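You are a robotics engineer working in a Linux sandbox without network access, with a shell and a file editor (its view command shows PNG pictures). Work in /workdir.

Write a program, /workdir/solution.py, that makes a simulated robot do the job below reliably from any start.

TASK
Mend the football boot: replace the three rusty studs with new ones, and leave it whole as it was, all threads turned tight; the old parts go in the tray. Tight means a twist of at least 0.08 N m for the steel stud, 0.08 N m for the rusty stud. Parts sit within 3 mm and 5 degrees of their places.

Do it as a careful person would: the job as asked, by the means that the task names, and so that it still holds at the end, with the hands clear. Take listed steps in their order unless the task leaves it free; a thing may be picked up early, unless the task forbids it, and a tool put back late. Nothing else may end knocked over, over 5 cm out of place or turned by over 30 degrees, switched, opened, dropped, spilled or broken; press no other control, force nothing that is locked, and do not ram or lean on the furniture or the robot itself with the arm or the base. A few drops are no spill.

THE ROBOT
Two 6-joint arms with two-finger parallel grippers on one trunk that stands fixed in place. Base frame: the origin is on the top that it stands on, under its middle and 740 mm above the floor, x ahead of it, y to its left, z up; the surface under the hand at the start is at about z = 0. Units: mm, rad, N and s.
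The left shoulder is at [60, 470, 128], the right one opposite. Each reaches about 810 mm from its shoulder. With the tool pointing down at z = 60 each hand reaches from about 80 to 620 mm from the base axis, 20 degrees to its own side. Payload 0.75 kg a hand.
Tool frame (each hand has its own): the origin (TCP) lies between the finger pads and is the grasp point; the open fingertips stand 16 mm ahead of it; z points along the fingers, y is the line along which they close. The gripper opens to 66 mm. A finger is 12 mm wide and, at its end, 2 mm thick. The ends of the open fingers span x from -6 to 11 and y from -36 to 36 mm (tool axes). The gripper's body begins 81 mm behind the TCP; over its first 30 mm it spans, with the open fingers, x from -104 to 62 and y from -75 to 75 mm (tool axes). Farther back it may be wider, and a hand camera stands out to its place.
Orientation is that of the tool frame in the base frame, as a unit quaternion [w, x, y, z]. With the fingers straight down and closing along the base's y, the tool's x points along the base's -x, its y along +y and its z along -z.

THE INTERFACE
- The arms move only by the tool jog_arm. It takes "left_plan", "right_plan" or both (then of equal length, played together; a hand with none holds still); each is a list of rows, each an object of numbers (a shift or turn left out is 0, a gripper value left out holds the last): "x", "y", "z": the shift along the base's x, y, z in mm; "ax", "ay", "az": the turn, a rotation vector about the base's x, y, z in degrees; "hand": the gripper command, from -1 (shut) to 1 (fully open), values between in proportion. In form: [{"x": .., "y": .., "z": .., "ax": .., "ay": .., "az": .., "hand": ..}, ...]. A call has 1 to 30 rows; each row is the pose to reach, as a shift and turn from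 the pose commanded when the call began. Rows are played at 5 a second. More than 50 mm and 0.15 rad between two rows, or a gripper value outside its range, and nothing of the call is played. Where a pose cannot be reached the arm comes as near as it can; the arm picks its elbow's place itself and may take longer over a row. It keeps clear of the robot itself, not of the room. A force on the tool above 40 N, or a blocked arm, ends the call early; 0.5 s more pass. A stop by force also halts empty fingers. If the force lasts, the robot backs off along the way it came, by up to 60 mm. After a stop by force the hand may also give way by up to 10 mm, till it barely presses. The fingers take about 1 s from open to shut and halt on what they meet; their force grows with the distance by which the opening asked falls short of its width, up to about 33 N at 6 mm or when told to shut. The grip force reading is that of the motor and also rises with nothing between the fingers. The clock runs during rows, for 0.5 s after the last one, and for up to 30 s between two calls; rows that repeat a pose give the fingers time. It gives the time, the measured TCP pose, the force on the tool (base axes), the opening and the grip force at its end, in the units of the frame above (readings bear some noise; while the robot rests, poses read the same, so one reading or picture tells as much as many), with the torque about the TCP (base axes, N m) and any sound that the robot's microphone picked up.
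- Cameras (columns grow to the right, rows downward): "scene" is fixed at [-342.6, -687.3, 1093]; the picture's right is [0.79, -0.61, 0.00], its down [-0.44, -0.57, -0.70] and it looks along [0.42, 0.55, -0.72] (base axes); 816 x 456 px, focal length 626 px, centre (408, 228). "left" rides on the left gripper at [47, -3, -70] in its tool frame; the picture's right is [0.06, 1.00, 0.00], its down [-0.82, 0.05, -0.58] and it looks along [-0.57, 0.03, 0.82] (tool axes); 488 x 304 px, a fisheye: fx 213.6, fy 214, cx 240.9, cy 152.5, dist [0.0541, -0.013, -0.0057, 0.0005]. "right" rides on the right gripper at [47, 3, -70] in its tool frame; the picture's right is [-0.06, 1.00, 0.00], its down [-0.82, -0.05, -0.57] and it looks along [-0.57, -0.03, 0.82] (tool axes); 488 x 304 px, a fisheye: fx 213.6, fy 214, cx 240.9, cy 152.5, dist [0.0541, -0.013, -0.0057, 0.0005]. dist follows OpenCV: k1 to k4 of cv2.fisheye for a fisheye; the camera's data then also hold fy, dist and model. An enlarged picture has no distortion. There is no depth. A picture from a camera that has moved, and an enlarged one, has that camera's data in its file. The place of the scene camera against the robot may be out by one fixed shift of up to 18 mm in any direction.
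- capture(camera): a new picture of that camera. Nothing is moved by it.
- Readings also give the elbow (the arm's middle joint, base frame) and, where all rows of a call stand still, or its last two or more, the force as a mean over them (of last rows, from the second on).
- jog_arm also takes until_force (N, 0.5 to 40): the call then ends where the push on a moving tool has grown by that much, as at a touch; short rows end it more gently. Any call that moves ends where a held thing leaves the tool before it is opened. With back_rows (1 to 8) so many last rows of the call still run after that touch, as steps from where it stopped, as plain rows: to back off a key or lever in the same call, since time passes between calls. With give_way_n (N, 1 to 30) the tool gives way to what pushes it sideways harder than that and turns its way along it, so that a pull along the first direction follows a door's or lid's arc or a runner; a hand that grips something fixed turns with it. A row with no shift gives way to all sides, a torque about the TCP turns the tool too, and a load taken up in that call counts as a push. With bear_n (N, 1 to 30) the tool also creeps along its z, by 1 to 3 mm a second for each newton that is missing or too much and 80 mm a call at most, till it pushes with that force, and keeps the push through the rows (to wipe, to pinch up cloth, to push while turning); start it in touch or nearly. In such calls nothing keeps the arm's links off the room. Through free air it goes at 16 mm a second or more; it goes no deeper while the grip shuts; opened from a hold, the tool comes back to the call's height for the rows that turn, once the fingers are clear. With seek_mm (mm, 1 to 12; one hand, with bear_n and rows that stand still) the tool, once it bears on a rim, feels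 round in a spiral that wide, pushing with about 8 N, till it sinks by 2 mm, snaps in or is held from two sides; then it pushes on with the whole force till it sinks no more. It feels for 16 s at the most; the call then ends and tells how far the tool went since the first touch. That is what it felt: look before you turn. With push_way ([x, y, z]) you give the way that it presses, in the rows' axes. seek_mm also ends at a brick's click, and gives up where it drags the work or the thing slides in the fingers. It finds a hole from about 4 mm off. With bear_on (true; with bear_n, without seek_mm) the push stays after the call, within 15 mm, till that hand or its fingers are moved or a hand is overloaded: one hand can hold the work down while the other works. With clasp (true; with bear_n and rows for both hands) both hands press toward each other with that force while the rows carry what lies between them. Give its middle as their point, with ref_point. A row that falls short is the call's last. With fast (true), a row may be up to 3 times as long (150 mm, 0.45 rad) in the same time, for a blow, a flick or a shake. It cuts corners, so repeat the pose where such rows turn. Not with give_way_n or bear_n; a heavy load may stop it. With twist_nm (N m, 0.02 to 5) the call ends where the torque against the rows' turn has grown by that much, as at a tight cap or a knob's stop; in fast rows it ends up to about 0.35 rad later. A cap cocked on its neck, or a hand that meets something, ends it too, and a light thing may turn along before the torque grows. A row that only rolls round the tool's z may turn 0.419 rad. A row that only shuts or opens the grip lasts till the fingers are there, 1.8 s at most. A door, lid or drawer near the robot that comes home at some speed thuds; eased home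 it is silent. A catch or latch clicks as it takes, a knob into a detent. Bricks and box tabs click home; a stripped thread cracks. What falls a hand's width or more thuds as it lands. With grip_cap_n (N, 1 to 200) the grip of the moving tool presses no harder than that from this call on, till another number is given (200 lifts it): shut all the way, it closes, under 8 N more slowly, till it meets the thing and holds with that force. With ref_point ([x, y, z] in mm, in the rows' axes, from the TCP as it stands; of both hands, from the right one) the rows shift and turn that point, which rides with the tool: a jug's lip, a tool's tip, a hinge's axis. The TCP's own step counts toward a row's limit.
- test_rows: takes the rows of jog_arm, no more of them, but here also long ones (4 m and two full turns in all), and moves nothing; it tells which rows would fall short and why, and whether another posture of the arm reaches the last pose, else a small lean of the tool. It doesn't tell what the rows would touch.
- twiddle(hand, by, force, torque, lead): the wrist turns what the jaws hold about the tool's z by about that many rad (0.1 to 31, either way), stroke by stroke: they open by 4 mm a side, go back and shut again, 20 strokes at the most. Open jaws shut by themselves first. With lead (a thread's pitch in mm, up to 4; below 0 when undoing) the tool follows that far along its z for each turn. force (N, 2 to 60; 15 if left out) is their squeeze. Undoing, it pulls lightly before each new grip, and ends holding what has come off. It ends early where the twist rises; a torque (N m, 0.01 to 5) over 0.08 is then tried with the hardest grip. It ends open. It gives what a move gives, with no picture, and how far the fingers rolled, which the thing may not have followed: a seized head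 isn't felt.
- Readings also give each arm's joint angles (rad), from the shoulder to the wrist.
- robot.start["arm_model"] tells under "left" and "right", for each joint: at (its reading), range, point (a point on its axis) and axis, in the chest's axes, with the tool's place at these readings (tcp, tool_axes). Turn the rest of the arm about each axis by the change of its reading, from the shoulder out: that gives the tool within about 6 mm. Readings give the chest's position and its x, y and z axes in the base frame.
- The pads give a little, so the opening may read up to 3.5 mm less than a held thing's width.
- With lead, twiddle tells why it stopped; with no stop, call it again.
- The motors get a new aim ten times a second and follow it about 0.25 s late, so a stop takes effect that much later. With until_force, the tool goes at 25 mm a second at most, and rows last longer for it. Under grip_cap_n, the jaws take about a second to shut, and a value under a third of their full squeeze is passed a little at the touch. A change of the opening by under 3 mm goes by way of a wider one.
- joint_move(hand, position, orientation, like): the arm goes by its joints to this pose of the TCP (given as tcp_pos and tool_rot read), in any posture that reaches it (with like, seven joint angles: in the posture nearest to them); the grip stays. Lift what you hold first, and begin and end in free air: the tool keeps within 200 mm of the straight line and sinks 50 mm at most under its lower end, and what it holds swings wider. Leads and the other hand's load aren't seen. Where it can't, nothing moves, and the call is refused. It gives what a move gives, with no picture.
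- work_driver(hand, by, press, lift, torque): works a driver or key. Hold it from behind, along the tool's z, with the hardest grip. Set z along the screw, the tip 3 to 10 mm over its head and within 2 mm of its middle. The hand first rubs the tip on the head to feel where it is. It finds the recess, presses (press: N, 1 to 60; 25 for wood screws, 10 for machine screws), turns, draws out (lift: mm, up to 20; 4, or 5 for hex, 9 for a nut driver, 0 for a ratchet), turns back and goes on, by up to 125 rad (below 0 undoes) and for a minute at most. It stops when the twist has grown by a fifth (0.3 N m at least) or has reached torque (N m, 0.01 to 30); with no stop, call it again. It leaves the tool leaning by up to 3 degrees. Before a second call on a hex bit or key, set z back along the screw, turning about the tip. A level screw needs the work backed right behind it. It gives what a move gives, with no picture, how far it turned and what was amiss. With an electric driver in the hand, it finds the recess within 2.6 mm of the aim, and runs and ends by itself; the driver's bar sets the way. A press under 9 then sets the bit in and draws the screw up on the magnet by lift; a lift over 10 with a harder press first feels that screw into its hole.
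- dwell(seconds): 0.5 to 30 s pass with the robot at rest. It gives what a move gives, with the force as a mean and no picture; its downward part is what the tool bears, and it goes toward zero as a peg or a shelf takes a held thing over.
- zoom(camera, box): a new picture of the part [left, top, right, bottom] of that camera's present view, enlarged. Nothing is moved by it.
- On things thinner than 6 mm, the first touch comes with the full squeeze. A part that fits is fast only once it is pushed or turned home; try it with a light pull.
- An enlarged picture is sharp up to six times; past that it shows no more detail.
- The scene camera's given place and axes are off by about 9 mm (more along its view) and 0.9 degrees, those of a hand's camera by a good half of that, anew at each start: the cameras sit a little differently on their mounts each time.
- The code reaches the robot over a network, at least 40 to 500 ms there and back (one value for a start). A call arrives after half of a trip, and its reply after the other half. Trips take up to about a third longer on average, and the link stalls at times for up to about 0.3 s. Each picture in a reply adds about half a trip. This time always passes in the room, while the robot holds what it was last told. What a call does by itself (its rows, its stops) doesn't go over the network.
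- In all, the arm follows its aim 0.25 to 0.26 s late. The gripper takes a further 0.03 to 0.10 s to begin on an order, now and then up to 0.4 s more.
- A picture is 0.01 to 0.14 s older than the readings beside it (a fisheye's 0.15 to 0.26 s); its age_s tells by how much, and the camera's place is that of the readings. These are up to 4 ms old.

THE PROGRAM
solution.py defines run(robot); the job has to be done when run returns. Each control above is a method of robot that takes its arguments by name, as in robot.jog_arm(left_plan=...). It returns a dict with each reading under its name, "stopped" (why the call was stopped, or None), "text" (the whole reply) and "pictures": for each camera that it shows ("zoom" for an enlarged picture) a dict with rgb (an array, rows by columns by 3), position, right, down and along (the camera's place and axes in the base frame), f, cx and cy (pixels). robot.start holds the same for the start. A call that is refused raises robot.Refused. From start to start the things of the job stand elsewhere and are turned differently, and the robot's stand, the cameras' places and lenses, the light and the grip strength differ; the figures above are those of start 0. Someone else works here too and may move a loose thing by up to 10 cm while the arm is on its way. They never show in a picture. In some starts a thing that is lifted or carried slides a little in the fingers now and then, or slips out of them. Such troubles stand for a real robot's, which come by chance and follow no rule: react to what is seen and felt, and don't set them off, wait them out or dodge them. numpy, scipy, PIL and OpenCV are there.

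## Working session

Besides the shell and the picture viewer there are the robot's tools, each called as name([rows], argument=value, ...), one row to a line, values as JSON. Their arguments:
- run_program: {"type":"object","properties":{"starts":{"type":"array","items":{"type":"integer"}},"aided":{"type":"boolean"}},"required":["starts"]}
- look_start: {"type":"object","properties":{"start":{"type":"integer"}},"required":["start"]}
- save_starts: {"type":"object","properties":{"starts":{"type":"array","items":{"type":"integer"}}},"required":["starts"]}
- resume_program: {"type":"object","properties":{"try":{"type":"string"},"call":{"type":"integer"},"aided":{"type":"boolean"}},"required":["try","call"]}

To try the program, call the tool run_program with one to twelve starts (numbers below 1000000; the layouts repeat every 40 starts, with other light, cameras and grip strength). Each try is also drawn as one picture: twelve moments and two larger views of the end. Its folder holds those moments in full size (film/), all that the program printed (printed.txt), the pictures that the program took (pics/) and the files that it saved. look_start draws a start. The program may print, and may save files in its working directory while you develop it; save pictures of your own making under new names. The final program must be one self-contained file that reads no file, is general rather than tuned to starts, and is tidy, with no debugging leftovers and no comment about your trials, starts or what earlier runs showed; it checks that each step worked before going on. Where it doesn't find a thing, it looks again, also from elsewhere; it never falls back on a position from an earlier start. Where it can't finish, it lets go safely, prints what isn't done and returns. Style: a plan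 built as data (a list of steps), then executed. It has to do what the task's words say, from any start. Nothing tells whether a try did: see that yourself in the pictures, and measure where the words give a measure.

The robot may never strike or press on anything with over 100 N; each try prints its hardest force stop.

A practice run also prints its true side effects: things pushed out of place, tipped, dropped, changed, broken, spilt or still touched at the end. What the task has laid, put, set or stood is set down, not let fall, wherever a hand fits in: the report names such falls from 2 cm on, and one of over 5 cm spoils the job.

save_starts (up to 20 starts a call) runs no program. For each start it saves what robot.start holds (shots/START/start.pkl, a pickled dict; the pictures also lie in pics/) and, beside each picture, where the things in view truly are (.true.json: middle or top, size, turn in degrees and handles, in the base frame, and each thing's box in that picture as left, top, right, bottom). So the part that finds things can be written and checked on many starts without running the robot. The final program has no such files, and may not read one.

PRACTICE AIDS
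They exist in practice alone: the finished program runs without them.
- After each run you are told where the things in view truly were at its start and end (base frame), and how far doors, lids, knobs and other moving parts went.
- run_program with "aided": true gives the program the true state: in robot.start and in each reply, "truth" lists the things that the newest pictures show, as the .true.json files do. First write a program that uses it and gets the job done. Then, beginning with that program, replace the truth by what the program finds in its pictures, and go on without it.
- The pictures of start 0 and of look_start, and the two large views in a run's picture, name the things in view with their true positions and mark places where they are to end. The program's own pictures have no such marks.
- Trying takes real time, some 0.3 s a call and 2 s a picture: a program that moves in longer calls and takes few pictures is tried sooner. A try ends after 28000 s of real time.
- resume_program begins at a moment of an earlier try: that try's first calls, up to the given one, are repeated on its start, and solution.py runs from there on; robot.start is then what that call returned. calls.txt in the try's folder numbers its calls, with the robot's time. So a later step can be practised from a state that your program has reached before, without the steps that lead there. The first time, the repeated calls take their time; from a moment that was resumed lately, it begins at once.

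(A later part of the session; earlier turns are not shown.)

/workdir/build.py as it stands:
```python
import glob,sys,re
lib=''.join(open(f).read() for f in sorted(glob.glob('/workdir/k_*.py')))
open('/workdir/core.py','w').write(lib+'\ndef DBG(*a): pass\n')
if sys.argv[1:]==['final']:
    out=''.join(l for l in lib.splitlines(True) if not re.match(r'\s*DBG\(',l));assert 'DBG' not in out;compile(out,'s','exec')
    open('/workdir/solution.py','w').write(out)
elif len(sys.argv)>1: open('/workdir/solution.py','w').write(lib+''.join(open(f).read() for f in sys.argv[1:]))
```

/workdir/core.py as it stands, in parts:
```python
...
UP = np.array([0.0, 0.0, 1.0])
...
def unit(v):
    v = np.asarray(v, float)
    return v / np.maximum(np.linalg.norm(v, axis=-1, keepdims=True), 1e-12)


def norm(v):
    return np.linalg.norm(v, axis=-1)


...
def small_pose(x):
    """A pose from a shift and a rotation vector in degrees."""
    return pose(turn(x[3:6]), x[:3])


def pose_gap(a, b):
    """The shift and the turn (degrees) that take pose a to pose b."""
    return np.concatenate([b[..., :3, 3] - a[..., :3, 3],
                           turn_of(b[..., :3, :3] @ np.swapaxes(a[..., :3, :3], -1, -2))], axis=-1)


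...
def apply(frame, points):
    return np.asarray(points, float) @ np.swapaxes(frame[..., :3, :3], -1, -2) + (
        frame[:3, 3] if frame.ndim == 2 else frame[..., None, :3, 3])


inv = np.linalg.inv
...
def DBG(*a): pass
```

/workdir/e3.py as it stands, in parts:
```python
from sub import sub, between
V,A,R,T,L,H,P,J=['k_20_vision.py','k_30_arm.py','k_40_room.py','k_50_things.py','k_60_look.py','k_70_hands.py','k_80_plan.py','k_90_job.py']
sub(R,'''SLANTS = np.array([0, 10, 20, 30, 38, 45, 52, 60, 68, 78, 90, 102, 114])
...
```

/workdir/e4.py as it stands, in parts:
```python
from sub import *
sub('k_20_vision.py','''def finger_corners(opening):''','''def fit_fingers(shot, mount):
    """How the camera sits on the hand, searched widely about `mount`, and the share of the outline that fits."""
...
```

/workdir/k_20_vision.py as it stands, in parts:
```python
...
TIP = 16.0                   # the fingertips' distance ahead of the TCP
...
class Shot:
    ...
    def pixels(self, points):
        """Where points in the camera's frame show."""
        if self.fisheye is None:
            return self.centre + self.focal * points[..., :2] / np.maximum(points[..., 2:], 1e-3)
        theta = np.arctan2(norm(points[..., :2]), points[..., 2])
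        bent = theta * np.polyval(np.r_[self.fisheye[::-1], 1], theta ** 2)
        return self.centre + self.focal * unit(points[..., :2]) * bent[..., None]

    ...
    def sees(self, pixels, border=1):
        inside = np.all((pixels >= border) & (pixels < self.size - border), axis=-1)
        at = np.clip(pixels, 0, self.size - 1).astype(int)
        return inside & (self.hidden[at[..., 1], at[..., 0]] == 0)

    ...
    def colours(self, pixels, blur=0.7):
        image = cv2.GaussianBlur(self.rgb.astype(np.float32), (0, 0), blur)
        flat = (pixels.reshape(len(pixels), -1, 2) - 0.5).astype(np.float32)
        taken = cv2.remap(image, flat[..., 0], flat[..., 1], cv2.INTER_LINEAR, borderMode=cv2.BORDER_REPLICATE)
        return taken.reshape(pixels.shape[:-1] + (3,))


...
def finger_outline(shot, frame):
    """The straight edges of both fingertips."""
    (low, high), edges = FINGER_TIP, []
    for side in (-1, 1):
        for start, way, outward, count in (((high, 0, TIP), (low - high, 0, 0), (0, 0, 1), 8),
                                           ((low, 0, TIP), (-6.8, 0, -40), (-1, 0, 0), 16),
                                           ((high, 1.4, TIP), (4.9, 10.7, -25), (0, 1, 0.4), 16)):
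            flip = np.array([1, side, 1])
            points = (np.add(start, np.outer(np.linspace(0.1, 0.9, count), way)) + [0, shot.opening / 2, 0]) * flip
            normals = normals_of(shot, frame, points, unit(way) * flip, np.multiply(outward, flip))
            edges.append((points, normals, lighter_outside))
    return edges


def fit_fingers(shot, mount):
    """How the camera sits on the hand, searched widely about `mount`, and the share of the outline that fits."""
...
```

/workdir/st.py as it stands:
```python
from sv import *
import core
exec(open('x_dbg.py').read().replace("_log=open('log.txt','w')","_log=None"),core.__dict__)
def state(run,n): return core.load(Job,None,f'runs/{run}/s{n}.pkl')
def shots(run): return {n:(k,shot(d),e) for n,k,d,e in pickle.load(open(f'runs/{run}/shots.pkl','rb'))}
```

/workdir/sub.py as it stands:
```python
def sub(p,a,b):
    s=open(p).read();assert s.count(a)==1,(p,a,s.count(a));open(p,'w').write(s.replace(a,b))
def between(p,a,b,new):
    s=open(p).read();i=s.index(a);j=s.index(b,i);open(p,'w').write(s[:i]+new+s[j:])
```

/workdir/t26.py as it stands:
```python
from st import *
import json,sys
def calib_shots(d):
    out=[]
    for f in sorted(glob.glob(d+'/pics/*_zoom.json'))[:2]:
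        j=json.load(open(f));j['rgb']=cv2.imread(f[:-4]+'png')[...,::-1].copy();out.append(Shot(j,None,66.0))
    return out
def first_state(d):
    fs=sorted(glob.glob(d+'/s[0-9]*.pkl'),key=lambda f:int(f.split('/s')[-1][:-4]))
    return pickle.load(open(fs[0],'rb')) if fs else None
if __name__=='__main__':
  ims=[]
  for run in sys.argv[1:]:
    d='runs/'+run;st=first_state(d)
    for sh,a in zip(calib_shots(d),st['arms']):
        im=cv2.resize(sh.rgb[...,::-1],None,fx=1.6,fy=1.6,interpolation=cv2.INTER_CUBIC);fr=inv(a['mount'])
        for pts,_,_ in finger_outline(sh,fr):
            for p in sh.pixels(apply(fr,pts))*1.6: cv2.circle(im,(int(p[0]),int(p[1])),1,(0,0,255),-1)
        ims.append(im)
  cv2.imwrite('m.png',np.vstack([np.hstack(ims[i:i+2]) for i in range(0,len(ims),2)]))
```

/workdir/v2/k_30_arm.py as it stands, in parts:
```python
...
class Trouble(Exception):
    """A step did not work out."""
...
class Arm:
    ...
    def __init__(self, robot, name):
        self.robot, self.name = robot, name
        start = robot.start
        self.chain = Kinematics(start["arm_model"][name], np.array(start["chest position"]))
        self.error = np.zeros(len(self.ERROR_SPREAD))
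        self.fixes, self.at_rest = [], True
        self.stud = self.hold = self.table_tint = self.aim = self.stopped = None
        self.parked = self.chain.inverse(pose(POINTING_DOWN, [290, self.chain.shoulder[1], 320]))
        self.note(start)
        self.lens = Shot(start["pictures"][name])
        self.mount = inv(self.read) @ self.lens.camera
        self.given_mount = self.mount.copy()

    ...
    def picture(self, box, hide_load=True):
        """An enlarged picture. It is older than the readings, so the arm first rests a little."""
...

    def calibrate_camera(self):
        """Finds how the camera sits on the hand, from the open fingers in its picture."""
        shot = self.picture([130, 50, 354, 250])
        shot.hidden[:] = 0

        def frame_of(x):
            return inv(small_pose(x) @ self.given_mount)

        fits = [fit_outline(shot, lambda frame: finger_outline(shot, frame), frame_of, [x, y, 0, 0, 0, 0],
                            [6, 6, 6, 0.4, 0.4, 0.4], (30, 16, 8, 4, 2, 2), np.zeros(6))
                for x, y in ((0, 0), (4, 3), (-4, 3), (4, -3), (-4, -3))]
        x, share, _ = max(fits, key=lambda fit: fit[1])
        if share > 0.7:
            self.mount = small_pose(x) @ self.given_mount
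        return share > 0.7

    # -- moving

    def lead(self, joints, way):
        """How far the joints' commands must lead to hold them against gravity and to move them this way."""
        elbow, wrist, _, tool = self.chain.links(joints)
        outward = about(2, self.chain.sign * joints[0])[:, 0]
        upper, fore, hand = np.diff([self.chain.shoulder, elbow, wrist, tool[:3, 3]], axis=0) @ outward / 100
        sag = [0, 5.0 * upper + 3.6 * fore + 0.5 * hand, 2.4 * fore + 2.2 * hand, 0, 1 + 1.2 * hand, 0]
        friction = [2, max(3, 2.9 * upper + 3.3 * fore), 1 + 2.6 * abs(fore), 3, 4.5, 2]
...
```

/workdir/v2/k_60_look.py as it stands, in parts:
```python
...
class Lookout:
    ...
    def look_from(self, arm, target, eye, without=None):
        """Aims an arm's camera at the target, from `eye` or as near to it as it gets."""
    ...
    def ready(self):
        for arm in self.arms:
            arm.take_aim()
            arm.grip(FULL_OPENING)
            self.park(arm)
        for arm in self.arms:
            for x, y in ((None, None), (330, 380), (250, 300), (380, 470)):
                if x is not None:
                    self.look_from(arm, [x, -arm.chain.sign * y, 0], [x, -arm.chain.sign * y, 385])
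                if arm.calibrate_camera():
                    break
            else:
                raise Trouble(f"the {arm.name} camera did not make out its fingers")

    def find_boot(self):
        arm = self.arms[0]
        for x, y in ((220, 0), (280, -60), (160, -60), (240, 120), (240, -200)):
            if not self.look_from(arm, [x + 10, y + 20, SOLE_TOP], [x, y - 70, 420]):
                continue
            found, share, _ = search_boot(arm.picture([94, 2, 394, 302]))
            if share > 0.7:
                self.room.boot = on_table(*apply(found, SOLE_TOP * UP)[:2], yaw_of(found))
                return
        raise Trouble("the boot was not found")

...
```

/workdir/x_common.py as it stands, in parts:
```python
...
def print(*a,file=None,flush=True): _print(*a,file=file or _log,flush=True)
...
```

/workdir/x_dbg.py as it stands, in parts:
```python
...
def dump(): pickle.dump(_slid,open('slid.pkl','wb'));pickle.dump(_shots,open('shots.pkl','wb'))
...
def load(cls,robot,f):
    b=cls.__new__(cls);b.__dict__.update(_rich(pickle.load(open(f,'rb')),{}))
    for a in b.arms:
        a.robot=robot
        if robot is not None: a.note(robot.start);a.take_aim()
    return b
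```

```bash
cd /workdir; for s in 80 82 85 91; do python3 -c "
import json;j=json.load(open('runs/041_start$s/pics/000_left.json'));print({k:j[k] for k in j if k in('f','fy','cx','cy','dist')});j=json.load(open('runs/041_start$s/pics/000_scene.json'));print({k:j[k] for k in j if k in('f','fy','cx','cy','dist')})"; done; cat > t30.py <<'E'
from t26 import *
# gather finger edge observations, then fit f
obs=[]
for d in sorted(glob.glob('runs/04[0145]_start*')):
    st=first_state(d)
    for sh,a in zip(calib_shots(d),st['arms']):
        M,share=fit_fingers(sh,a['given_mount'])
        if share<.72: continue
        fr=inv(M);off=np.arange(-12,13)*.5;E=[]
        for e,(pts,nr,m) in enumerate(finger_outline(sh,fr)):
            at=sh.pixels(apply(fr,pts));ok=sh.sees(at,8);s=m(sh.colours(at[ok,None]+nr[ok,None]*off[:,None]))
            i=np.clip(s.argmax(1),1,s.shape[1]-2);r=np.arange(len(i));l,c,rr=s[r,i-1],s[r,i],s[r,i+1]
            o=off[2:-2][i]+.25*(l-rr)/(l-2*c+rr);g=(c>2)&(abs(o)<4.5)
            E.append((pts[ok][g],nr[ok][g],(at[ok]+nr[ok]*o[:,None])[g]))
        obs.append((d[5:],a['name'],a['given_mount'],M,sh.focal,sh.centre,E))
pickle.dump(obs,open('fing.pkl','wb'))
for d,nm,G,M,F,C,E in obs:
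    P,N,A=(np.vstack(c) for c in zip(*E))
    def res(x,sf):
        p=apply(inv(small_pose(x[:6])@G),P);return np.r_[np.sum((C+F*(1+x[6])*p[:,:2]/p[:,2:]-A)*N,1)/.3,x[:6]/[6,6,6,.4,.4,.4],x[6]/sf]
    x0=np.r_[(M@inv(G))[:3,3],0,0,0,0]
    a=least_squares(res,x0,args=(1e-5,),loss='soft_l1');b=least_squares(res,x0,args=(.1,),loss='soft_l1')
    print(d,nm[0],'%.0f %.0f'%(a.cost,b.cost),(G[:3,:3].T@((small_pose(a.x[:6])@G)-G)[:3,3]).round(1),a.x[3:6].round(1),'|',(G[:3,:3].T@((small_pose(b.x[:6])@G)-G)[:3,3]).round(1),b.x[3:6].round(1),'f %+.1f%%'%(100*b.x[6]))
E
python3 t30.py
```

```text
{'f': 213.6, 'cx': 240.9, 'cy': 152.5, 'fy': 214.0, 'dist': [0.0541, -0.013, -0.0057, 0.0005]}
{'f': 626.4, 'cx': 408.0, 'cy': 228.0}
{'f': 213.6, 'cx': 240.9, 'cy': 152.5, 'fy': 214.0, 'dist': [0.0541, -0.013, -0.0057, 0.0005]}
{'f': 546.7, 'cx': 408.0, 'cy': 228.0}
{'f': 213.6, 'cx': 240.9, 'cy': 152.5, 'fy': 214.0, 'dist': [0.0541, -0.013, -0.0057, 0.0005]}
{'f': 534.9, 'cx': 408.0, 'cy': 228.0}
{'f': 213.6, 'cx': 240.9, 'cy': 152.5, 'fy': 214.0, 'dist': [0.0541, -0.013, -0.0057, 0.0005]}
{'f': 578.1, 'cx': 408.0, 'cy': 228.0}
040_start60 r 36 19 [  0.1   0.5 -13.5] [-0.5  1.1 -0.6] | [ 0.1 -1.7 -7.2] [-0.5 -0.2 -0.6] f -6.3%
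040_start60 l 53 24 [  2.    2.5 -20. ] [-0.1  0.9 -0.7] | [  1.9  -0.5 -11. ] [-0.3 -0.8 -0.8] f -9.0%
040_start61 r 61 52 [2.1 0.  1.5] [-0.8 -0.  -0.4] | [ 1.9  2.2 -3.6] [-0.9  1.3 -0.5] f +5.9%
040_start61 l 37 36 [ 1.2 -0.9 -4.9] [-0.4  0.3  0.5] | [ 1.1 -1.4 -3.2] [-0.5  0.   0.4] f -1.9%
040_start62 r 72 66 [-1.6  1.1  9. ] [ 0.6 -2.2 -0.4] | [-1.4  4.4  1.3] [ 0.6  0.1 -0.3] f +9.6%
040_start62 l 47 34 [ 2.   4.9 -1.9] [-0.2  0.3  0.2] | [ 2.   7.9 -8.8] [-0.1  2.   0.2] f +7.8%
040_start63 r 38 31 [ 1.3 -1.2  0.5] [-0.7 -0.5 -0.2] | [ 1.2  0.4 -3.5] [-0.8  0.4 -0.3] f +4.5%
040_start63 l 45 33 [ 1.7  0.8 -0.1] [0.4 0.2 0.3] | [ 1.8  3.1 -5.6] [0.5 1.6 0.3] f +6.3%
040_start64 r 79 55 [-2.1  2.8  4.6] [-0.1 -0.9 -0.1] | [-2.2  8.2 -6.7] [-0.3  2.3 -0.1] f +13.6%
040_start64 l 32 31 [-1.2  2.5 -4.6] [ 0.5 -0.3  0.5] | [-1.1  3.1 -6.3] [0.5 0.  0.5] f +1.8%
040_start65 r 74 61 [3.3 1.8 7.1] [-1.1 -1.1 -0.4] | [ 3.1  4.9 -0.1] [-1.2  0.8 -0.5] f +8.7%
040_start65 l 15 15 [ 0.4  3.3 -5.8] [1.  0.3 0.6] | [ 0.4  3.6 -6.6] [1.1 0.5 0.6] f +0.8%
040_start66 r 17 15 [ 4.   0.8 -5.9] [-1.6  0.3 -0.8] | [ 4.1  0.  -4.1] [-1.6 -0.1 -0.8] f -1.9%
040_start66 l 11 11 [ 0.2 -0.8 -3.5] [0.6 0.2 0.1] | [ 0.2 -0.6 -4.1] [0.6 0.4 0.1] f +0.7%
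040_start75 r 81 76 [-2.7 -1.7 11.8] [ 0.3 -1.8 -0.1] | [-2.7  1.   5.7] [ 0.2  0.  -0.1] f +7.8%
040_start75 l 15 13 [ 1.1 -2.9  1.7] [-0.2 -0.3 -0.2] | [ 1.1 -2.2  0. ] [-0.1  0.2 -0.2] f +1.9%
041_start80 r 43 32 [-0.8 -1.4  4.4] [ 0.2 -0.6  0.8] | [-0.7  1.3 -1.7] [0.1 1.1 0.8] f +7.2%
041_start80 l 118 114 [-0.1  4.5  7.8] [ 0.3 -1.7  0. ] | [-0.1  7.4  1.3] [ 0.4  0.3 -0. ] f +8.2%
041_start81 r 62 44 [-4.7  3.7  1.6] [ 0.2 -0.7  0.7] | [-4.7  7.4 -6.6] [0.1 1.4 0.8] f +9.6%
041_start81 l 35 33 [0.9 2.4 3.9] [-0.  -0.2 -0.5] | [0.9 3.4 1.6] [ 0.   0.5 -0.4] f +2.7%
041_start83 r 52 43 [-2.2  1.9 -1.8] [-0.2  0.5 -0. ] | [-2.3  4.  -6.9] [-0.3  1.7 -0. ] f +5.7%
041_start83 l 39 29 [ 1.3 -0.8  1.7] [-0.   0.2 -0.2] | [ 1.3  1.7 -3.7] [ 0.   1.7 -0.2] f +6.1%
041_start84 r 41 29 [-1.2 -0.9  4.7] [-0.3 -0.5 -0.2] | [-1.3  1.9 -1.5] [-0.4  1.2 -0.3] f +7.3%
041_start84 l 48 47 [-2.9  2.4  4.3] [ 0.3 -0.1  0. ] | [-2.8  2.9  2.9] [0.4 0.2 0. ] f +1.7%
041_start85 r 11 11 [-2.7 -2.5 -1.4] [-0.1  0.3 -0.1] | [-2.7 -2.2 -2.2] [-0.1  0.5 -0.1] f +0.9%
041_start85 l 84 74 [0.8 2.1 6.2] [-0.3 -1.5  0.1] | [ 0.8  6.6 -3.3] [-0.2  1.2  0.1] f +11.4%
041_start86 r 14 6 [-5.3 -0.2 -9.3] [0.4 0.4 0.3] | [-5.3 -1.6 -5.5] [ 0.4 -0.4  0.3] f -3.9%
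041_start86 l 20 11 [ -0.4   2.5 -12.1] [0.9 0.7 0.5] | [-0.5  0.8 -7. ] [ 0.8 -0.3  0.5] f -5.0%
041_start87 r 85 69 [-1.9  0.2  6.9] [ 0.1 -1.   0.3] | [-1.8  5.5 -4.1] [-0.   2.2  0.4] f +13.6%
041_start87 l 21 18 [ 1.7 -1.3 -0.1] [-0.3 -0.3 -0. ] | [ 1.7 -0.4 -2.3] [-0.3  0.2 -0. ] f +2.4%
041_start88 r 49 41 [ 0.8 -0.2  0.5] [-0.5 -0.2 -0.5] | [ 0.7  1.8 -4.5] [-0.6  1.  -0.5] f +5.6%
041_start88 l 18 17 [ 4.1  3.4 -4.9] [-0.8 -0.5 -0.6] | [ 4.   4.1 -6.6] [-0.8 -0.1 -0.7] f +1.8%
041_start89 r 28 26 [-2.9  0.2 -2.4] [-0.4 -0.4  0.2] | [-2.9  1.  -4.6] [-0.4  0.1  0.2] f +2.4%
041_start89 l 15 14 [-0.  -2.5 -4.1] [0.7 0.6 0.5] | [-0.1 -3.  -2.5] [0.7 0.2 0.5] f -1.7%
041_start90 r 40 39 [ 0.2 -2.4  3.7] [-0.4  0.1 -0.4] | [ 0.2 -1.4  1.5] [-0.4  0.7 -0.4] f +2.5%
041_start90 l 18 15 [ 2.1  3.9 -5.8] [-0.2 -0.  -0.3] | [ 2.1  5.  -8.5] [-0.2  0.6 -0.3] f +2.9%
041_start91 r 51 41 [-4.2 -2.8  7.2] [ 0.6 -0.5  0.1] | [-4.1 -0.3  1.5] [0.6 1.1 0.2] f +6.7%
041_start91 l 42 33 [ 1.9  1.9 -2.1] [-0.  -0.  -0.5] | [ 2.   3.9 -7.1] [ 0.   1.1 -0.5] f +5.6%
044_start107 r 57 43 [-2.3  5.3 -0.5] [ 0.8 -0.6 -0.4] | [-2.4  8.8 -8.5] [ 0.7  1.4 -0.4] f +9.1%
044_start107 l 47 41 [ 2.  -1.3  5. ] [ 0.3 -0.8 -0.3] | [ 1.8  1.3 -0.6] [ 0.3  0.9 -0.4] f +6.6%
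044_start108 r 42 39 [-1.5 -0.3 -2.5] [-0.2  0.1 -0.8] | [-1.5  0.8 -5.2] [-0.2  0.7 -0.8] f +2.9%
044_start108 l 25 18 [-1.1 -1.   0.4] [ 0.7  0.1 -0.1] | [-1.1  0.4 -3.3] [ 0.8  0.9 -0. ] f +4.1%
044_start109 r 94 84 [1.8 4.5 8.3] [-0.7 -1.7  0.3] | [ 1.4 10.1 -3.2] [-1.   1.8  0.2] f +14.4%
044_start109 l 33 28 [ 1.5  6.6 -6. ] [-0.1  0.2 -0.3] | [  1.5   8.4 -10.2] [-0.   1.2 -0.3] f +4.7%
044_start110 r 52 35 [-1.5  2.4  1.3] [-0.5 -0.4  0.3] | [-1.5  5.5 -6.1] [-0.6  1.4  0.3] f +8.4%
044_start110 l 79 61 [-0.6 -0.3 -7.3] [-0.2  0.8  0.6] | [-1.1 -2.5 -0.4] [-0.5 -0.4  0.5] f -7.2%
044_start137 r 22 17 [ 2.3 -0.1 -8. ] [-1.   1.4 -0.5] | [ 2.3 -1.5 -4.7] [-1.   0.6 -0.5] f -3.4%
044_start137 l 52 39 [-0.4  5.1 -1.7] [-0.1  0.2  0. ] | [-0.3  7.9 -8.4] [0.  1.8 0. ] f +7.6%
044_start92 r 52 41 [1.7 1.6 4.2] [-0.7 -0.2 -0.5] | [ 1.5  4.3 -1.9] [-0.7  1.4 -0.5] f +7.1%
044_start92 l 54 36 [ 3.   3.5 -0.1] [ 0.1 -0.7  0.3] | [ 3.1  7.1 -8.4] [0.2 1.4 0.3] f +9.6%
044_start93 r 55 52 [-2.1 -1.7 -0.5] [ 0.2  0.4 -0. ] | [-2.1 -0.7 -3. ] [ 0.2  1.  -0. ] f +2.8%
044_start93 l 90 90 [-3.9  6.  -9.1] [0.7 0.6 0.9] | [-4.   5.8 -8.2] [0.6 0.5 0.9] f -0.8%
044_start94 r 27 21 [-0.1 -1.4 -7.8] [-0.6  1.1 -0. ] | [-0.1 -2.8 -4.1] [-0.6  0.3 -0. ] f -3.7%
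044_start94 l 16 10 [-1.5  4.1 -8.8] [0.5 1.2 0.7] | [-2.3  2.  -1.7] [0.1 0.1 0.5] f -7.0%
044_start95 r 29 28 [ 2.9 -1.2  0.2] [-1.4 -0.4 -0.3] | [ 2.9 -0.7 -1.1] [-1.4 -0.1 -0.3] f +1.4%
044_start95 l 34 13 [  0.7  -1.  -14.2] [1.2 1.3 0.5] | [ 0.6 -3.4 -7.3] [ 1.2 -0.1  0.5] f -6.6%
044_start96 r 20 19 [-3.3  0.1 -0.3] [-0.2  0.4  0. ] | [-3.3  0.7 -1.9] [-0.3  0.8  0. ] f +1.8%
044_start96 l 30 26 [ 5.6 -2.9  2.1] [-0.5  0.1 -0.8] | [ 5.4 -1.5 -1.1] [-0.5  1.  -0.9] f +3.7%
044_start98 r 33 25 [-0.9  6.8 -5.7] [0.4 0.6 0.2] | [ -0.9   9.  -11.1] [0.3 1.8 0.2] f +6.0%
044_start98 l 117 116 [-2.3  6.2  9.6] [-0.6 -0.4 -0.6] | [-2.2  6.7  8.1] [-0.5 -0.1 -0.6] f +1.8%
044_start99 r 66 57 [-1.5 -3.3  8.8] [-0.1 -0.7 -0.6] | [-1.5  0.9  0.2] [-0.2  1.9 -0.6] f +10.6%
044_start99 l 18 8 [  2.5   1.2 -14.5] [ 0.2  0.7 -0.3] | [ 2.4 -0.6 -9.4] [ 0.1 -0.3 -0.3] f -5.0%
045_start100 r 72 54 [-0.6  2.6  4.5] [ 0.4 -1.1 -0.6] | [-0.7  7.4 -6. ] [ 0.2  1.8 -0.6] f +12.6%
045_start100 l 30 13 [ -1.4  -0.9 -16.2] [1.9 1.1 0.8] | [-2.  -3.3 -8.8] [ 1.7 -0.2  0.6] f -7.1%
045_start112 r 19 17 [ 3.7  1.9 -7.7] [-1.2  0.9  0.2] | [ 3.8  0.9 -5.3] [-1.2  0.3  0.2] f -2.6%
045_start112 l 36 35 [-1.3  3.2 -5.7] [1.6 0.2 0.2] | [-1.2  3.8 -7.4] [1.6 0.6 0.2] f +1.8%
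045_start113 r 43 32 [-0.7 -1.9  5.1] [-0.7 -0.9 -0.3] | [-0.8  0.7 -0.7] [-0.8  0.7 -0.3] f +6.9%
045_start113 l 39 31 [-1.2  0.  -0.7] [ 0.7 -0.4  0.4] | [-1.2  1.8 -5.2] [0.7 0.7 0.4] f +5.1%
045_start114 r 19 17 [ 1.1 -2.5 -0.9] [-0.6  0.  -0.8] | [ 1.  -1.8 -2.7] [-0.6  0.4 -0.8] f +2.0%
045_start114 l 16 15 [-1.6 -2.  -1.9] [ 0.6 -0.4  0.5] | [-1.6 -1.6 -2.8] [ 0.7 -0.2  0.5] f +1.0%
045_start116 r 57 43 [-2.8  4.7  0.3] [ 0.2 -1.   0.5] | [-2.8  7.9 -7.3] [0.1 0.9 0.5] f +8.8%
045_start116 l 83 67 [-3.3  3.1  3.7] [ 0.4 -0.5 -0.1] | [-3.2  6.  -3.6] [ 0.5  1.3 -0.1] f +8.7%
045_start117 r 74 53 [-1.3  4.3  1.4] [ 0.7 -0.2  0.2] | [-1.2  8.7 -8.6] [0.5 2.3 0.2] f +11.8%
045_start117 l 24 14 [-2.7  1.1 -9.5] [0.9 1.3 0.4] | [-2.8 -0.9 -4.8] [0.9 0.2 0.4] f -4.8%
045_start118 r 14 12 [-1.  -4.4  2.7] [-0.1  0.6  0. ] | [-1.  -3.7  1. ] [-0.2  1.   0. ] f +1.9%
045_start118 l 39 37 [-0.7 -2.9  3.1] [-0.1  0.2 -0.1] | [-0.3 -1.8 -0.6] [ 0.2  0.8 -0. ] f +4.1%
045_start119 r 31 25 [ 0.6 -0.4  1.7] [-1.   0.1 -0.7] | [ 0.5  1.  -1.6] [-1.1  0.9 -0.7] f +3.8%
045_start119 l 21 20 [-1.8  0.5 -4.4] [ 1.1 -0.   0.8] | [-1.8  1.1 -6. ] [1.1 0.3 0.8] f +1.7%
045_start122 r 6 6 [-4.7  1.3 -4.4] [0.6 0.1 0.5] | [-4.6  1.1 -3.7] [ 0.6 -0.   0.5] f -0.8%
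045_start122 l 13 12 [  0.9   6.  -11.8] [0.9 0.4 0.1] | [  0.8   5.6 -10.7] [0.9 0.2 0.1] f -1.2%
045_start151 r 32 24 [-1.8  6.4 -4.2] [0.1 0.1 0. ] | [-1.8  8.5 -9.5] [0.1 1.2 0. ] f +5.7%
045_start151 l 15 8 [  2.3   2.7 -21.8] [0.6 0.8 0.1] | [  2.3   1.3 -17.9] [0.6 0.1 0.1] f -3.8%
```

```bash
cd /workdir; cat > t31.py <<'E'
from t26 import *
from scipy.sparse import lil_matrix
obs=pickle.load(open('fing.pkl','rb'))
# edges as lines: residual = distance of the observed pixel to the projected line
def lines(s):
    low,high,lx,ly,uy,ux,udy,ly0,ty,bz=s
    L=[]
    for side in(-1,1):
        f=np.array([1,side,1]);o=np.array([0,33,0])
        L+=[((np.array([high,ty,TIP])+o)*f,(np.array([low,ty,TIP])+o)*f),
            ((np.array([low,ly0,TIP])+o)*f,(np.array([low+lx,ly0+ly,TIP-40])+o)*f),
            ((np.array([high,uy,TIP])+o)*f,(np.array([high+ux,uy+udy,TIP-25])+o)*f)]
    return np.array(L)
s0=np.array([-1.8,8,-6.8,0,1.4,4.9,10.7,0,0,0.])
def one(x,s,o):
    d,nm,G,M,F,C,E=o;p=apply(inv(small_pose(x)@G),lines(s).reshape(-1,3));px=(C+F*p[:,:2]/p[:,2:]).reshape(6,2,2);r=[]
    for (a,b),(P,N,A) in zip(px,E):
        if len(P):
            t=unit(b-a);n=np.array([t[1],-t[0]]);n*=np.sign(n@N[0]);r.append((A-a)@n)
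    c=G[:3,:3].T@((small_pose(x)@G)-G)[:3,3]
    return np.r_[np.concatenate(r)/.3,c/[3.5,3.5,8],x[3:]/.4]
X0=np.array([np.r_[(o[3]@inv(o[2]))[:3,3],0,0,0] for o in obs])
def run(sp):
    sp=np.array(sp,float)
    def res(v): return np.concatenate([one(v[10+6*i:16+6*i],v[:10],o) for i,o in enumerate(obs)]+[(v[:10]-s0)/sp])
    v=np.r_[s0,X0.ravel()];ns=[len(one(X0[i],s0,o)) for i,o in enumerate(obs)];S=lil_matrix((sum(ns)+10,len(v)));S[:,:10]=1;k=0
    for i,n in enumerate(ns): S[k:k+n,10+6*i:16+6*i]=1;k+=n
    a=least_squares(res,v,jac_sparsity=S,loss='soft_l1',x_scale='jac',max_nfev=40)
    X=a.x[10:].reshape(-1,6);c=np.array([o[2][:3,:3].T@((small_pose(x)@o[2])-o[2])[:3,3] for x,o in zip(X,obs)])
    print('%.0f'%a.cost,a.x[:10].round(2),'mean',c.mean(0).round(1),X[:,3:].mean(0).round(2),'sd',c.std(0).round(1),X[:,3:].std(0).round(2),flush=True);return a,c
e=1e-3
_,c0=run([e]*10)
run([2,2,3,e,2,3,3,e,e,1])
a,c=run([2,2,3,3,2,3,3,e,e,1])
print(np.c_[c0,c][:8].round(1))
a,c=run([2,2,3,3,2,3,3,1,e,1])
E
time python3 t31.py
```

```text
2491 [-1.8  8.  -6.8 -0.   1.4  4.9 10.7 -0.1  0.   0. ] mean [-0.2  1.3 -1.3] [ 0.1  0.1 -0. ] sd [2.2 2.7 6.7] [0.7 0.7 0.5]
1664 [-2.   8.1 -6.6  0.   1.2  6.5  6.   0.  -0.   0. ] mean [-0.2  0.8 -1.4] [ 0.1 -0.1 -0. ] sd [2.3 2.4 6.8] [0.6 0.7 0.4]
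1266 [ -1.9   8.  -13.3   3.5   1.7   5.3  10.   -0.    0.    0. ] mean [-0.4  0.7 -1.4] [-0.  -0.1 -0.1] sd [3.  2.8 6.9] [0.4 0.4 0.3]
[[  0.2   0.5 -13.1   1.9  -1.  -13.8]
 [  2.3   2.5 -19.5   1.3   1.3 -20.3]
 [  1.9   0.3   1.8   3.6  -0.1   1.8]
 [  1.4  -0.7  -4.6   0.6  -1.7  -5. ]
 [ -1.8   1.4   9.3  -1.1   2.4   9.6]
 [  2.    5.1  -1.5   1.6   4.5  -1.6]
 [  1.2  -0.9   0.8   3.1  -1.5   0.8]
 [  1.8   1.    0.2   1.2   0.3   0.1]]
1259 [ -1.6   8.1 -13.7   3.7   1.3   5.3  10.3  -0.2  -0.    0. ] mean [-0.4  0.8 -1.3] [-0.  -0.1 -0.1] sd [3.  2.9 6.9] [0.4 0.3 0.3]
real	0m33.552s
user	0m33.629s
sys	0m0.104s
```

```bash
cd /workdir; cat > e5.py <<'E'
from sub import *
sub('k_20_vision.py','(-6.8, 0, -40)','(-13.4, 3.5, -40)')
sub('k_20_vision.py','((high, 1.4, TIP), (4.9, 10.7, -25)','((high, 1.7, TIP), (5.3, 10.0, -25)')
E
python3 e5.py; python3 build.py; cat > t27.py <<'E'
from t26 import *
import time
S=[]
for d in sorted(glob.glob('runs/04[0145]_start*'))+sorted(glob.glob('runs/03[389]_start*')):
    try: st=first_state(d)
    except Exception as e: continue
    if st is None: continue
    for sh,a in zip(calib_shots(d),st['arms']):
        G=a['given_mount'];t=time.time()
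        M,share=fit_fingers(sh,G);gap=(M@inv(a['mount'])@[3,0,16,1])[:3]-[3,0,16];S.append(np.r_[share,gap])
        if norm(gap)>0.6 or share<.88: print(d[5:],a['name'][0],'%.2f'%share,(G[:3,:3].T@(M-G)[:3,3]).round(1),'old',gap.round(1),'%.1fs'%(time.time()-t),flush=True)
print(np.percentile(S,[5,25,50,75,95],axis=0))
E
python3 t27.py
```

```text
041_start82 r 0.78 [7.7 4.  0.1] old [-0.5 -0.  -1.5] 0.3s
041_start82 l 0.40 [ 5.2 10.  -6.2] old [-8.7  6.8 -1. ] 0.3s
041_start90 l 1.00 [ 2.4  3.6 -5.9] old [ 0.4 -0.  -0.5] 0.3s
044_start108 r 0.88 [-0.5 -0.8 -2.6] old [ 0.2  0.1 -0.1] 0.3s
044_start109 r 1.00 [2.8 6.1 9. ] old [-0.2  0.2  1.3] 0.3s
044_start110 l 0.84 [-1.2 -1.6 -7.5] old [ 0.3 -0.1 -0.4] 0.3s
044_start93 l 0.80 [-6.1  4.8 -9. ] old [ 0.1 -0.2  0.1] 0.3s
045_start116 l 0.86 [-4.5  3.5  3.9] old [ 0.1 -0.2  0.3] 0.4s
045_start118 l 0.85 [-0.9 -3.4  3. ] old [ 0.  -0.1  0.3] 0.4s
045_start151 l 1.00 [  1.4   1.2 -22.1] old [ 3.4 -3.3 -9.4] 0.4s
033_start36 l 0.82 [-0.4  1.1 -7.4] old [ 0.1 -0.1 -0.1] 0.3s
038_start16 r 0.99 [ 0.5  6.6 -3.1] old [-0.   0.1  0.6] 0.3s
038_start38 l 0.86 [1.5 1.7 7.5] old [ 0.1 -0.1  0.3] 0.3s
[[ 0.9 -0.1 -0.2 -0.4]
 [ 1.   0.1 -0.1 -0.1]
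 [ 1.   0.1 -0.   0.1]
 [ 1.   0.2  0.1  0.2]
 [ 1.   0.3  0.2  0.5]]
```

```bash
cd /workdir; cat > e6.py <<'E'
from sub import *
between('k_30_arm.py','    def calibrate_camera(self):','    # -- moving','''    def calibrate_camera(self):
        """Finds how the camera sits on the hand, from the open fingers in its picture; the best fit so far counts."""
        shot = self.picture([130, 50, 354, 250])
        shot.hidden[:] = 0
        mount, share = fit_fingers(shot, self.given_mount)
        DBG('mount', self, '%.2f' % share, pose_gap(self.given_mount, mount))
        if share > self.mount_fit:
            self.mount, self.mount_fit = mount, share

''')
sub('k_30_arm.py','self.given_mount = self.mount.copy()','self.given_mount, self.mount_fit = self.mount.copy(), 0.0')
between('k_60_look.py','            for x, y in ((None, None), (330, 380)','    def find_boot','''            arm.calibrate_camera()
            for x, y in ((330, 380), (250, 300), (380, 470), (400, 300)):
                place = np.array([x, -arm.chain.sign * y, 0])
                if arm.mount_fit < 0.9 and self.look_from(arm, place, place + 385 * UP):
                    arm.calibrate_camera()
            if arm.mount_fit < 0.7:
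                raise Trouble(f"the {arm.name} camera did not make out its fingers")

''')
E
cat sub.py; python3 e6.py; grep -n -A22 'def ready' k_60_look.py; grep -n -A12 'def calibrate_camera' k_30_arm.py;  grep -e ===== -e TROUBLE -e '   !' runs/040_start60/log.txt | cut -c1-150; cat k_90_job.py
```

```text
def sub(p,a,b):
    s=open(p).read();assert s.count(a)==1,(p,a,s.count(a));open(p,'w').write(s.replace(a,b))
def between(p,a,b,new):
    s=open(p).read();i=s.index(a);j=s.index(b,i);open(p,'w').write(s[:i]+new+s[j:])
99:    def ready(self):
100-        for arm in self.arms:
101-            arm.take_aim()
102-            arm.grip(FULL_OPENING)
103-            self.park(arm)
104-        for arm in self.arms:
105-            arm.calibrate_camera()
106-            for x, y in ((330, 380), (250, 300), (380, 470), (400, 300)):
107-                place = np.array([x, -arm.chain.sign * y, 0])
108-                if arm.mount_fit < 0.9 and self.look_from(arm, place, place + 385 * UP):
109-                    arm.calibrate_camera()
110-            if arm.mount_fit < 0.7:
111-                raise Trouble(f"the {arm.name} camera did not make out its fingers")
112-
113-    def find_boot(self):
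114-        arm = self.arms[0]
115-        for x, y in ((220, 0), (280, -60), (160, -60), (240, 120), (240, -200)):
116-            if not self.look_from(arm, [x + 10, y + 20, SOLE_TOP], [x, y - 70, 420]):
117-                continue
118-            found, share, _ = search_boot(arm.picture([94, 2, 394, 302]))
119-            if share > 0.7:
120-                self.room.boot = on_table(*apply(found, SOLE_TOP * UP)[:2], yaw_of(found))
121-                return
101:    def calibrate_camera(self):
102-        """Finds how the camera sits on the hand, from the open fingers in its picture; the best fit so far counts."""
103-        shot = self.picture([130, 50, 354, 250])
104-        shot.hidden[:] = 0
105-        mount, share = fit_fingers(shot, self.given_mount)
106-        DBG('mount', self, '%.2f' % share, pose_gap(self.given_mount, mount))
107-        if share > self.mount_fit:
108-            self.mount, self.mount_fit = mount, share
109-
110-    # -- moving
111-
112-    def lead(self, joints, way):
113-        """How far the joints' commands must lead to hold them against gravity and to move them this way."""
===== 0 t0 r step ready
===== 10 t11 r step find_boot
===== 14 t20 r step learn_arms
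===== 42 t79 r step survey
===== 69 t116 r step drag l [374. -43.  15.] T[-0.3 -0.3 -0.9] [-1.1 81.3  0.   0.   0.   2.3]
===== 91 t179 r step drag r [391. -90.  11.] T[ 0.3  0.8 -0.5] [  6.2 -19.    0.    0.    0.  -11.1]
94 t210 r TROUBLE the right arm finds no free way
===== 95 t213 r step drag r [391. -90.  11.] T[ 0.3  0.8 -0.5] [  4.2 -31.5   0.    0.    0.  -16.6]
96 t235 r TROUBLE the right arm finds no free way
===== 97 t238 r step drag r [391. -90.  11.] T[ 0.3  0.8 -0.5] [  0.4 -36.3   0.    0.    0.  -17.3]
98 t259 r TROUBLE the right arm finds no free way
===== 99 t262 r step drag r [391. -90.  11.] T[ 0.3  0.8 -0.5] [  3.8 -32.4   0.    0.    0.  -16.2]
100 t285 r TROUBLE the right arm finds no free way
===== 101 t288 r step drag r [391. -90.  11.] T[ 0.1  0.7 -0.7] [ -13.5 -101.9    0.     0.     0.   -13.9]
===== 130 t350 r step drag r [ 382. -194.   11.] T[-0.   0.1 -1. ] [ 13.  -34.2   0.    0.    0.   -0.3]
===== 152 t408 r step unscrew r 2
===== 199 t505 r step put_in r 2
===== 220 t534 r step pick l [268. -73. 169.] -20
233 t555 r TROUBLE the stud did not come along
===== 236 t558 r step unscrew l 5
===== 280 t651 r step lay_in_tray l
===== 299 t674 r step unscrew r 2
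===== 312 t697 r step put_in r 2
===== 328 t714 r step pick l [268. -73. 169.] -20
===== 344 t740 r step lay_in_tray l
===== 365 t770 r step unscrew r 1
===== 412 t862 r step put_in r 2
===== 428 t879 r step pick l [268. -73. 169.] -20
===== 449 t910 r step lay_in_tray l
===== 471 t935 r step pick r [ 182. -242.   12.] 0
===== 488 t961 r step put_in r 1
===== 507 t984 r step screw_in r 1
===== 568 t1082 r step pick r [ 217. -298.   13.] -20
===== 581 t1098 r step put_in r 5
===== 599 t1125 r step screw_in l 5
===== 672 t1242 r step pick r [ 395. -229.   12.] -78
===== 688 t1265 r step put_in r 2
===== 708 t1292 r step screw_in r 2
===== 783 t1406 r step recount_tray
===== 792 t1420 r step back_out
===== 793 t1426 r step park r
===== 794 t1427 r step park l


# ---------------------------------------------------------------------------------------------
# The job.
# ---------------------------------------------------------------------------------------------

OPENING_STEPS = [("ready",), ("find_boot",), ("learn_arms",), ("survey",)]
CLOSING_STEPS = [("recount_tray",)]
MOST_PLANS, MOST_SECOND_LOOKS = 40, 4


class Job(Hands):

    def __init__(self, robot):
        super().__init__(robot)
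        self.counted = False     # whether the tray has been gone over since the last piece of work
        self.fruitless = []      # what was still missing after each search of the whole table
        self.second_looks = 0
        self.chance = np.random.default_rng(0)

    def recount_tray(self):
        """Forgets what the tray was seen to hold, and looks again."""
        if self.room.tray is not None:
            self.room.studs = [stud for stud in self.room.studs if not stud.in_tray]
            self.seen_in_tray, self.last_seen = 0, self.room.tray[:3, 3]
        self.search()
        self.counted = True

    def look_anew(self, stud):
        """Forgets a loose stud that no hand seems to get at, and looks for it from another place."""
        self.second_looks += 1
        self.lose(stud)
        self.last_seen = self.last_seen + np.r_[self.chance.uniform(-80, 80, 2), 0]
        self.search()

    def missing(self):
        """How many old and how many new studs are not accounted for, and whether the tray is not."""
        studs = [stud for stud in self.room.studs + [arm.stud for arm in self.arms] if stud is not None]
        old = self.seen_in_tray + sum(stud.rusty and not stud.in_tray for stud in studs)
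        new = sum(not stud.rusty for stud in studs)
        return max(0, OLD_STUDS - old), max(0, len(SOCKETS) - new), self.room.tray is None

    def search(self):
        """Looks over the table and the sole, first near the last mishap, till all that is needed has been found."""
        table = [[x, y, 0] for x in (-10, 110, 250, 390, 520) for y in range(-480, 361, 140)]
        sole = apply(self.room.boot, [[0, y, SOLE_TOP] for y in (-90, -30, 30, 90)])
        places = np.vstack([table, sole])
        places[:, :2] += self.chance.uniform(-30, 30, (len(places), 2))
        places = np.vstack([self.last_seen * [1, 1, 0], places])
        for place in places[np.argsort(norm(places - self.last_seen))]:
            if not any(self.missing()) or self.fruitless.count(self.missing()) >= 3:
                return
            for arm in sorted(self.arms, key=lambda arm: norm(arm.chain.shoulder - place) - 150 * (arm in self.out)):
                if self.look_down_at(arm, place, 330 - 0.6 * place[2]):
                    break
        self.fruitless.append(self.missing())

    def back_out(self):
        """After a mishap: notes a stud that is gone from the fingers, and takes the hands out of tight places."""
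        for arm in self.out:
            arm.take_aim()
            if arm.stud is not None and not arm.holds_stud:
                self.last_seen = apply(arm.tool, TIP * UP)
                arm.stud = arm.hold = self.attempt = None
            if arm.stud is None and 12 < arm.opening < OPENING - 2:
                arm.grip(OPENING)
            ways = [backed_off(arm.tool, HOVER), shifted(arm.tool, HOVER * UP)][::1 if arm.stud is None else -1]
            joints = arm.joints_for(np.array([arm.tool, *ways]))
            now, *gaps = self.room.clearance(arm, joints, arm.opening, load=arm.hold)
            ways = [way for way, gap in zip(ways, gaps) if gap > np.clip(now, -20, 5)]
            if now < 20 and ways:
                arm.slide(ways[0], 10)
        if self.attempt is not None:
            self.room.shunned.append(self.attempt)
        self.attempt = None

    def plan(self):
        """The steps to take next, from what is known now; none when nothing is left that can be done."""
        if not self.room.surveyed:
            return OPENING_STEPS
        self.search()
        planner = Planner(self.room, self.arms)
        steps = planner.steps()
        if not steps and self.second_looks < MOST_SECOND_LOOKS:
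            steps = [("look_anew", stud) for stud in planner.wanted]
        self.counted &= not steps
        return steps or ([] if self.counted else CLOSING_STEPS)

    def execute(self, steps):
        for verb, *arguments in steps:
            DBG('step', self.arms[0], self, verb, arguments)
            getattr(self, verb)(*arguments)
            self.attempt = None

    def work(self):
        """Plans and executes; after any mishap it backs out and plans anew."""
        mishap = False
        for _ in range(MOST_PLANS):
            try:
                if mishap:
                    mishap = False
                    self.back_out()
                steps = self.plan()
                DBG('plan', self.arms[0], steps)
                if not steps:
                    return
                self.execute(steps)
            except Exception as trouble:
                print("Planning anew:", trouble)
                DBG('TROUBLE', self.arms[0], trouble)
                mishap = True

    def clear_hands(self):
        """Sets down what is still held, and takes both arms aside."""
        steps = [("back_out",)] + [("lay_aside", arm) for arm in self.arms if arm.stud is not None]
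        for step in steps + [("park", arm) for arm in self.arms]:
            try:
                self.execute([step])
            except Exception as trouble:
                print("While clearing the hands:", trouble)

    def report(self):
        if not self.room.surveyed:
            return print("Not done: the boot was not made out, and nothing was changed")
        studs = [self.room.stud_in(socket) for socket in ALL_SOCKETS]
        faults = [(sum(stud is None for stud in studs), "sockets are empty"),
                  (sum(stud.rusty for stud in studs if stud), "old studs are still in the boot"),
                  (sum(not stud.rusty and not stud.tight for stud in studs if stud), "new studs are not tight"),
                  (OLD_STUDS - self.seen_in_tray, "old studs are not seen in the tray")]
        faults = [f"{count} {fault}" for count, fault in faults if count > 0]
        print("Not done: " + ", ".join(faults) if faults else "Done: the new studs are tight, the old ones in the tray")


def run(robot):
    job = Job(robot)
    job.work()
    job.clear_hands()
    job.report()
```

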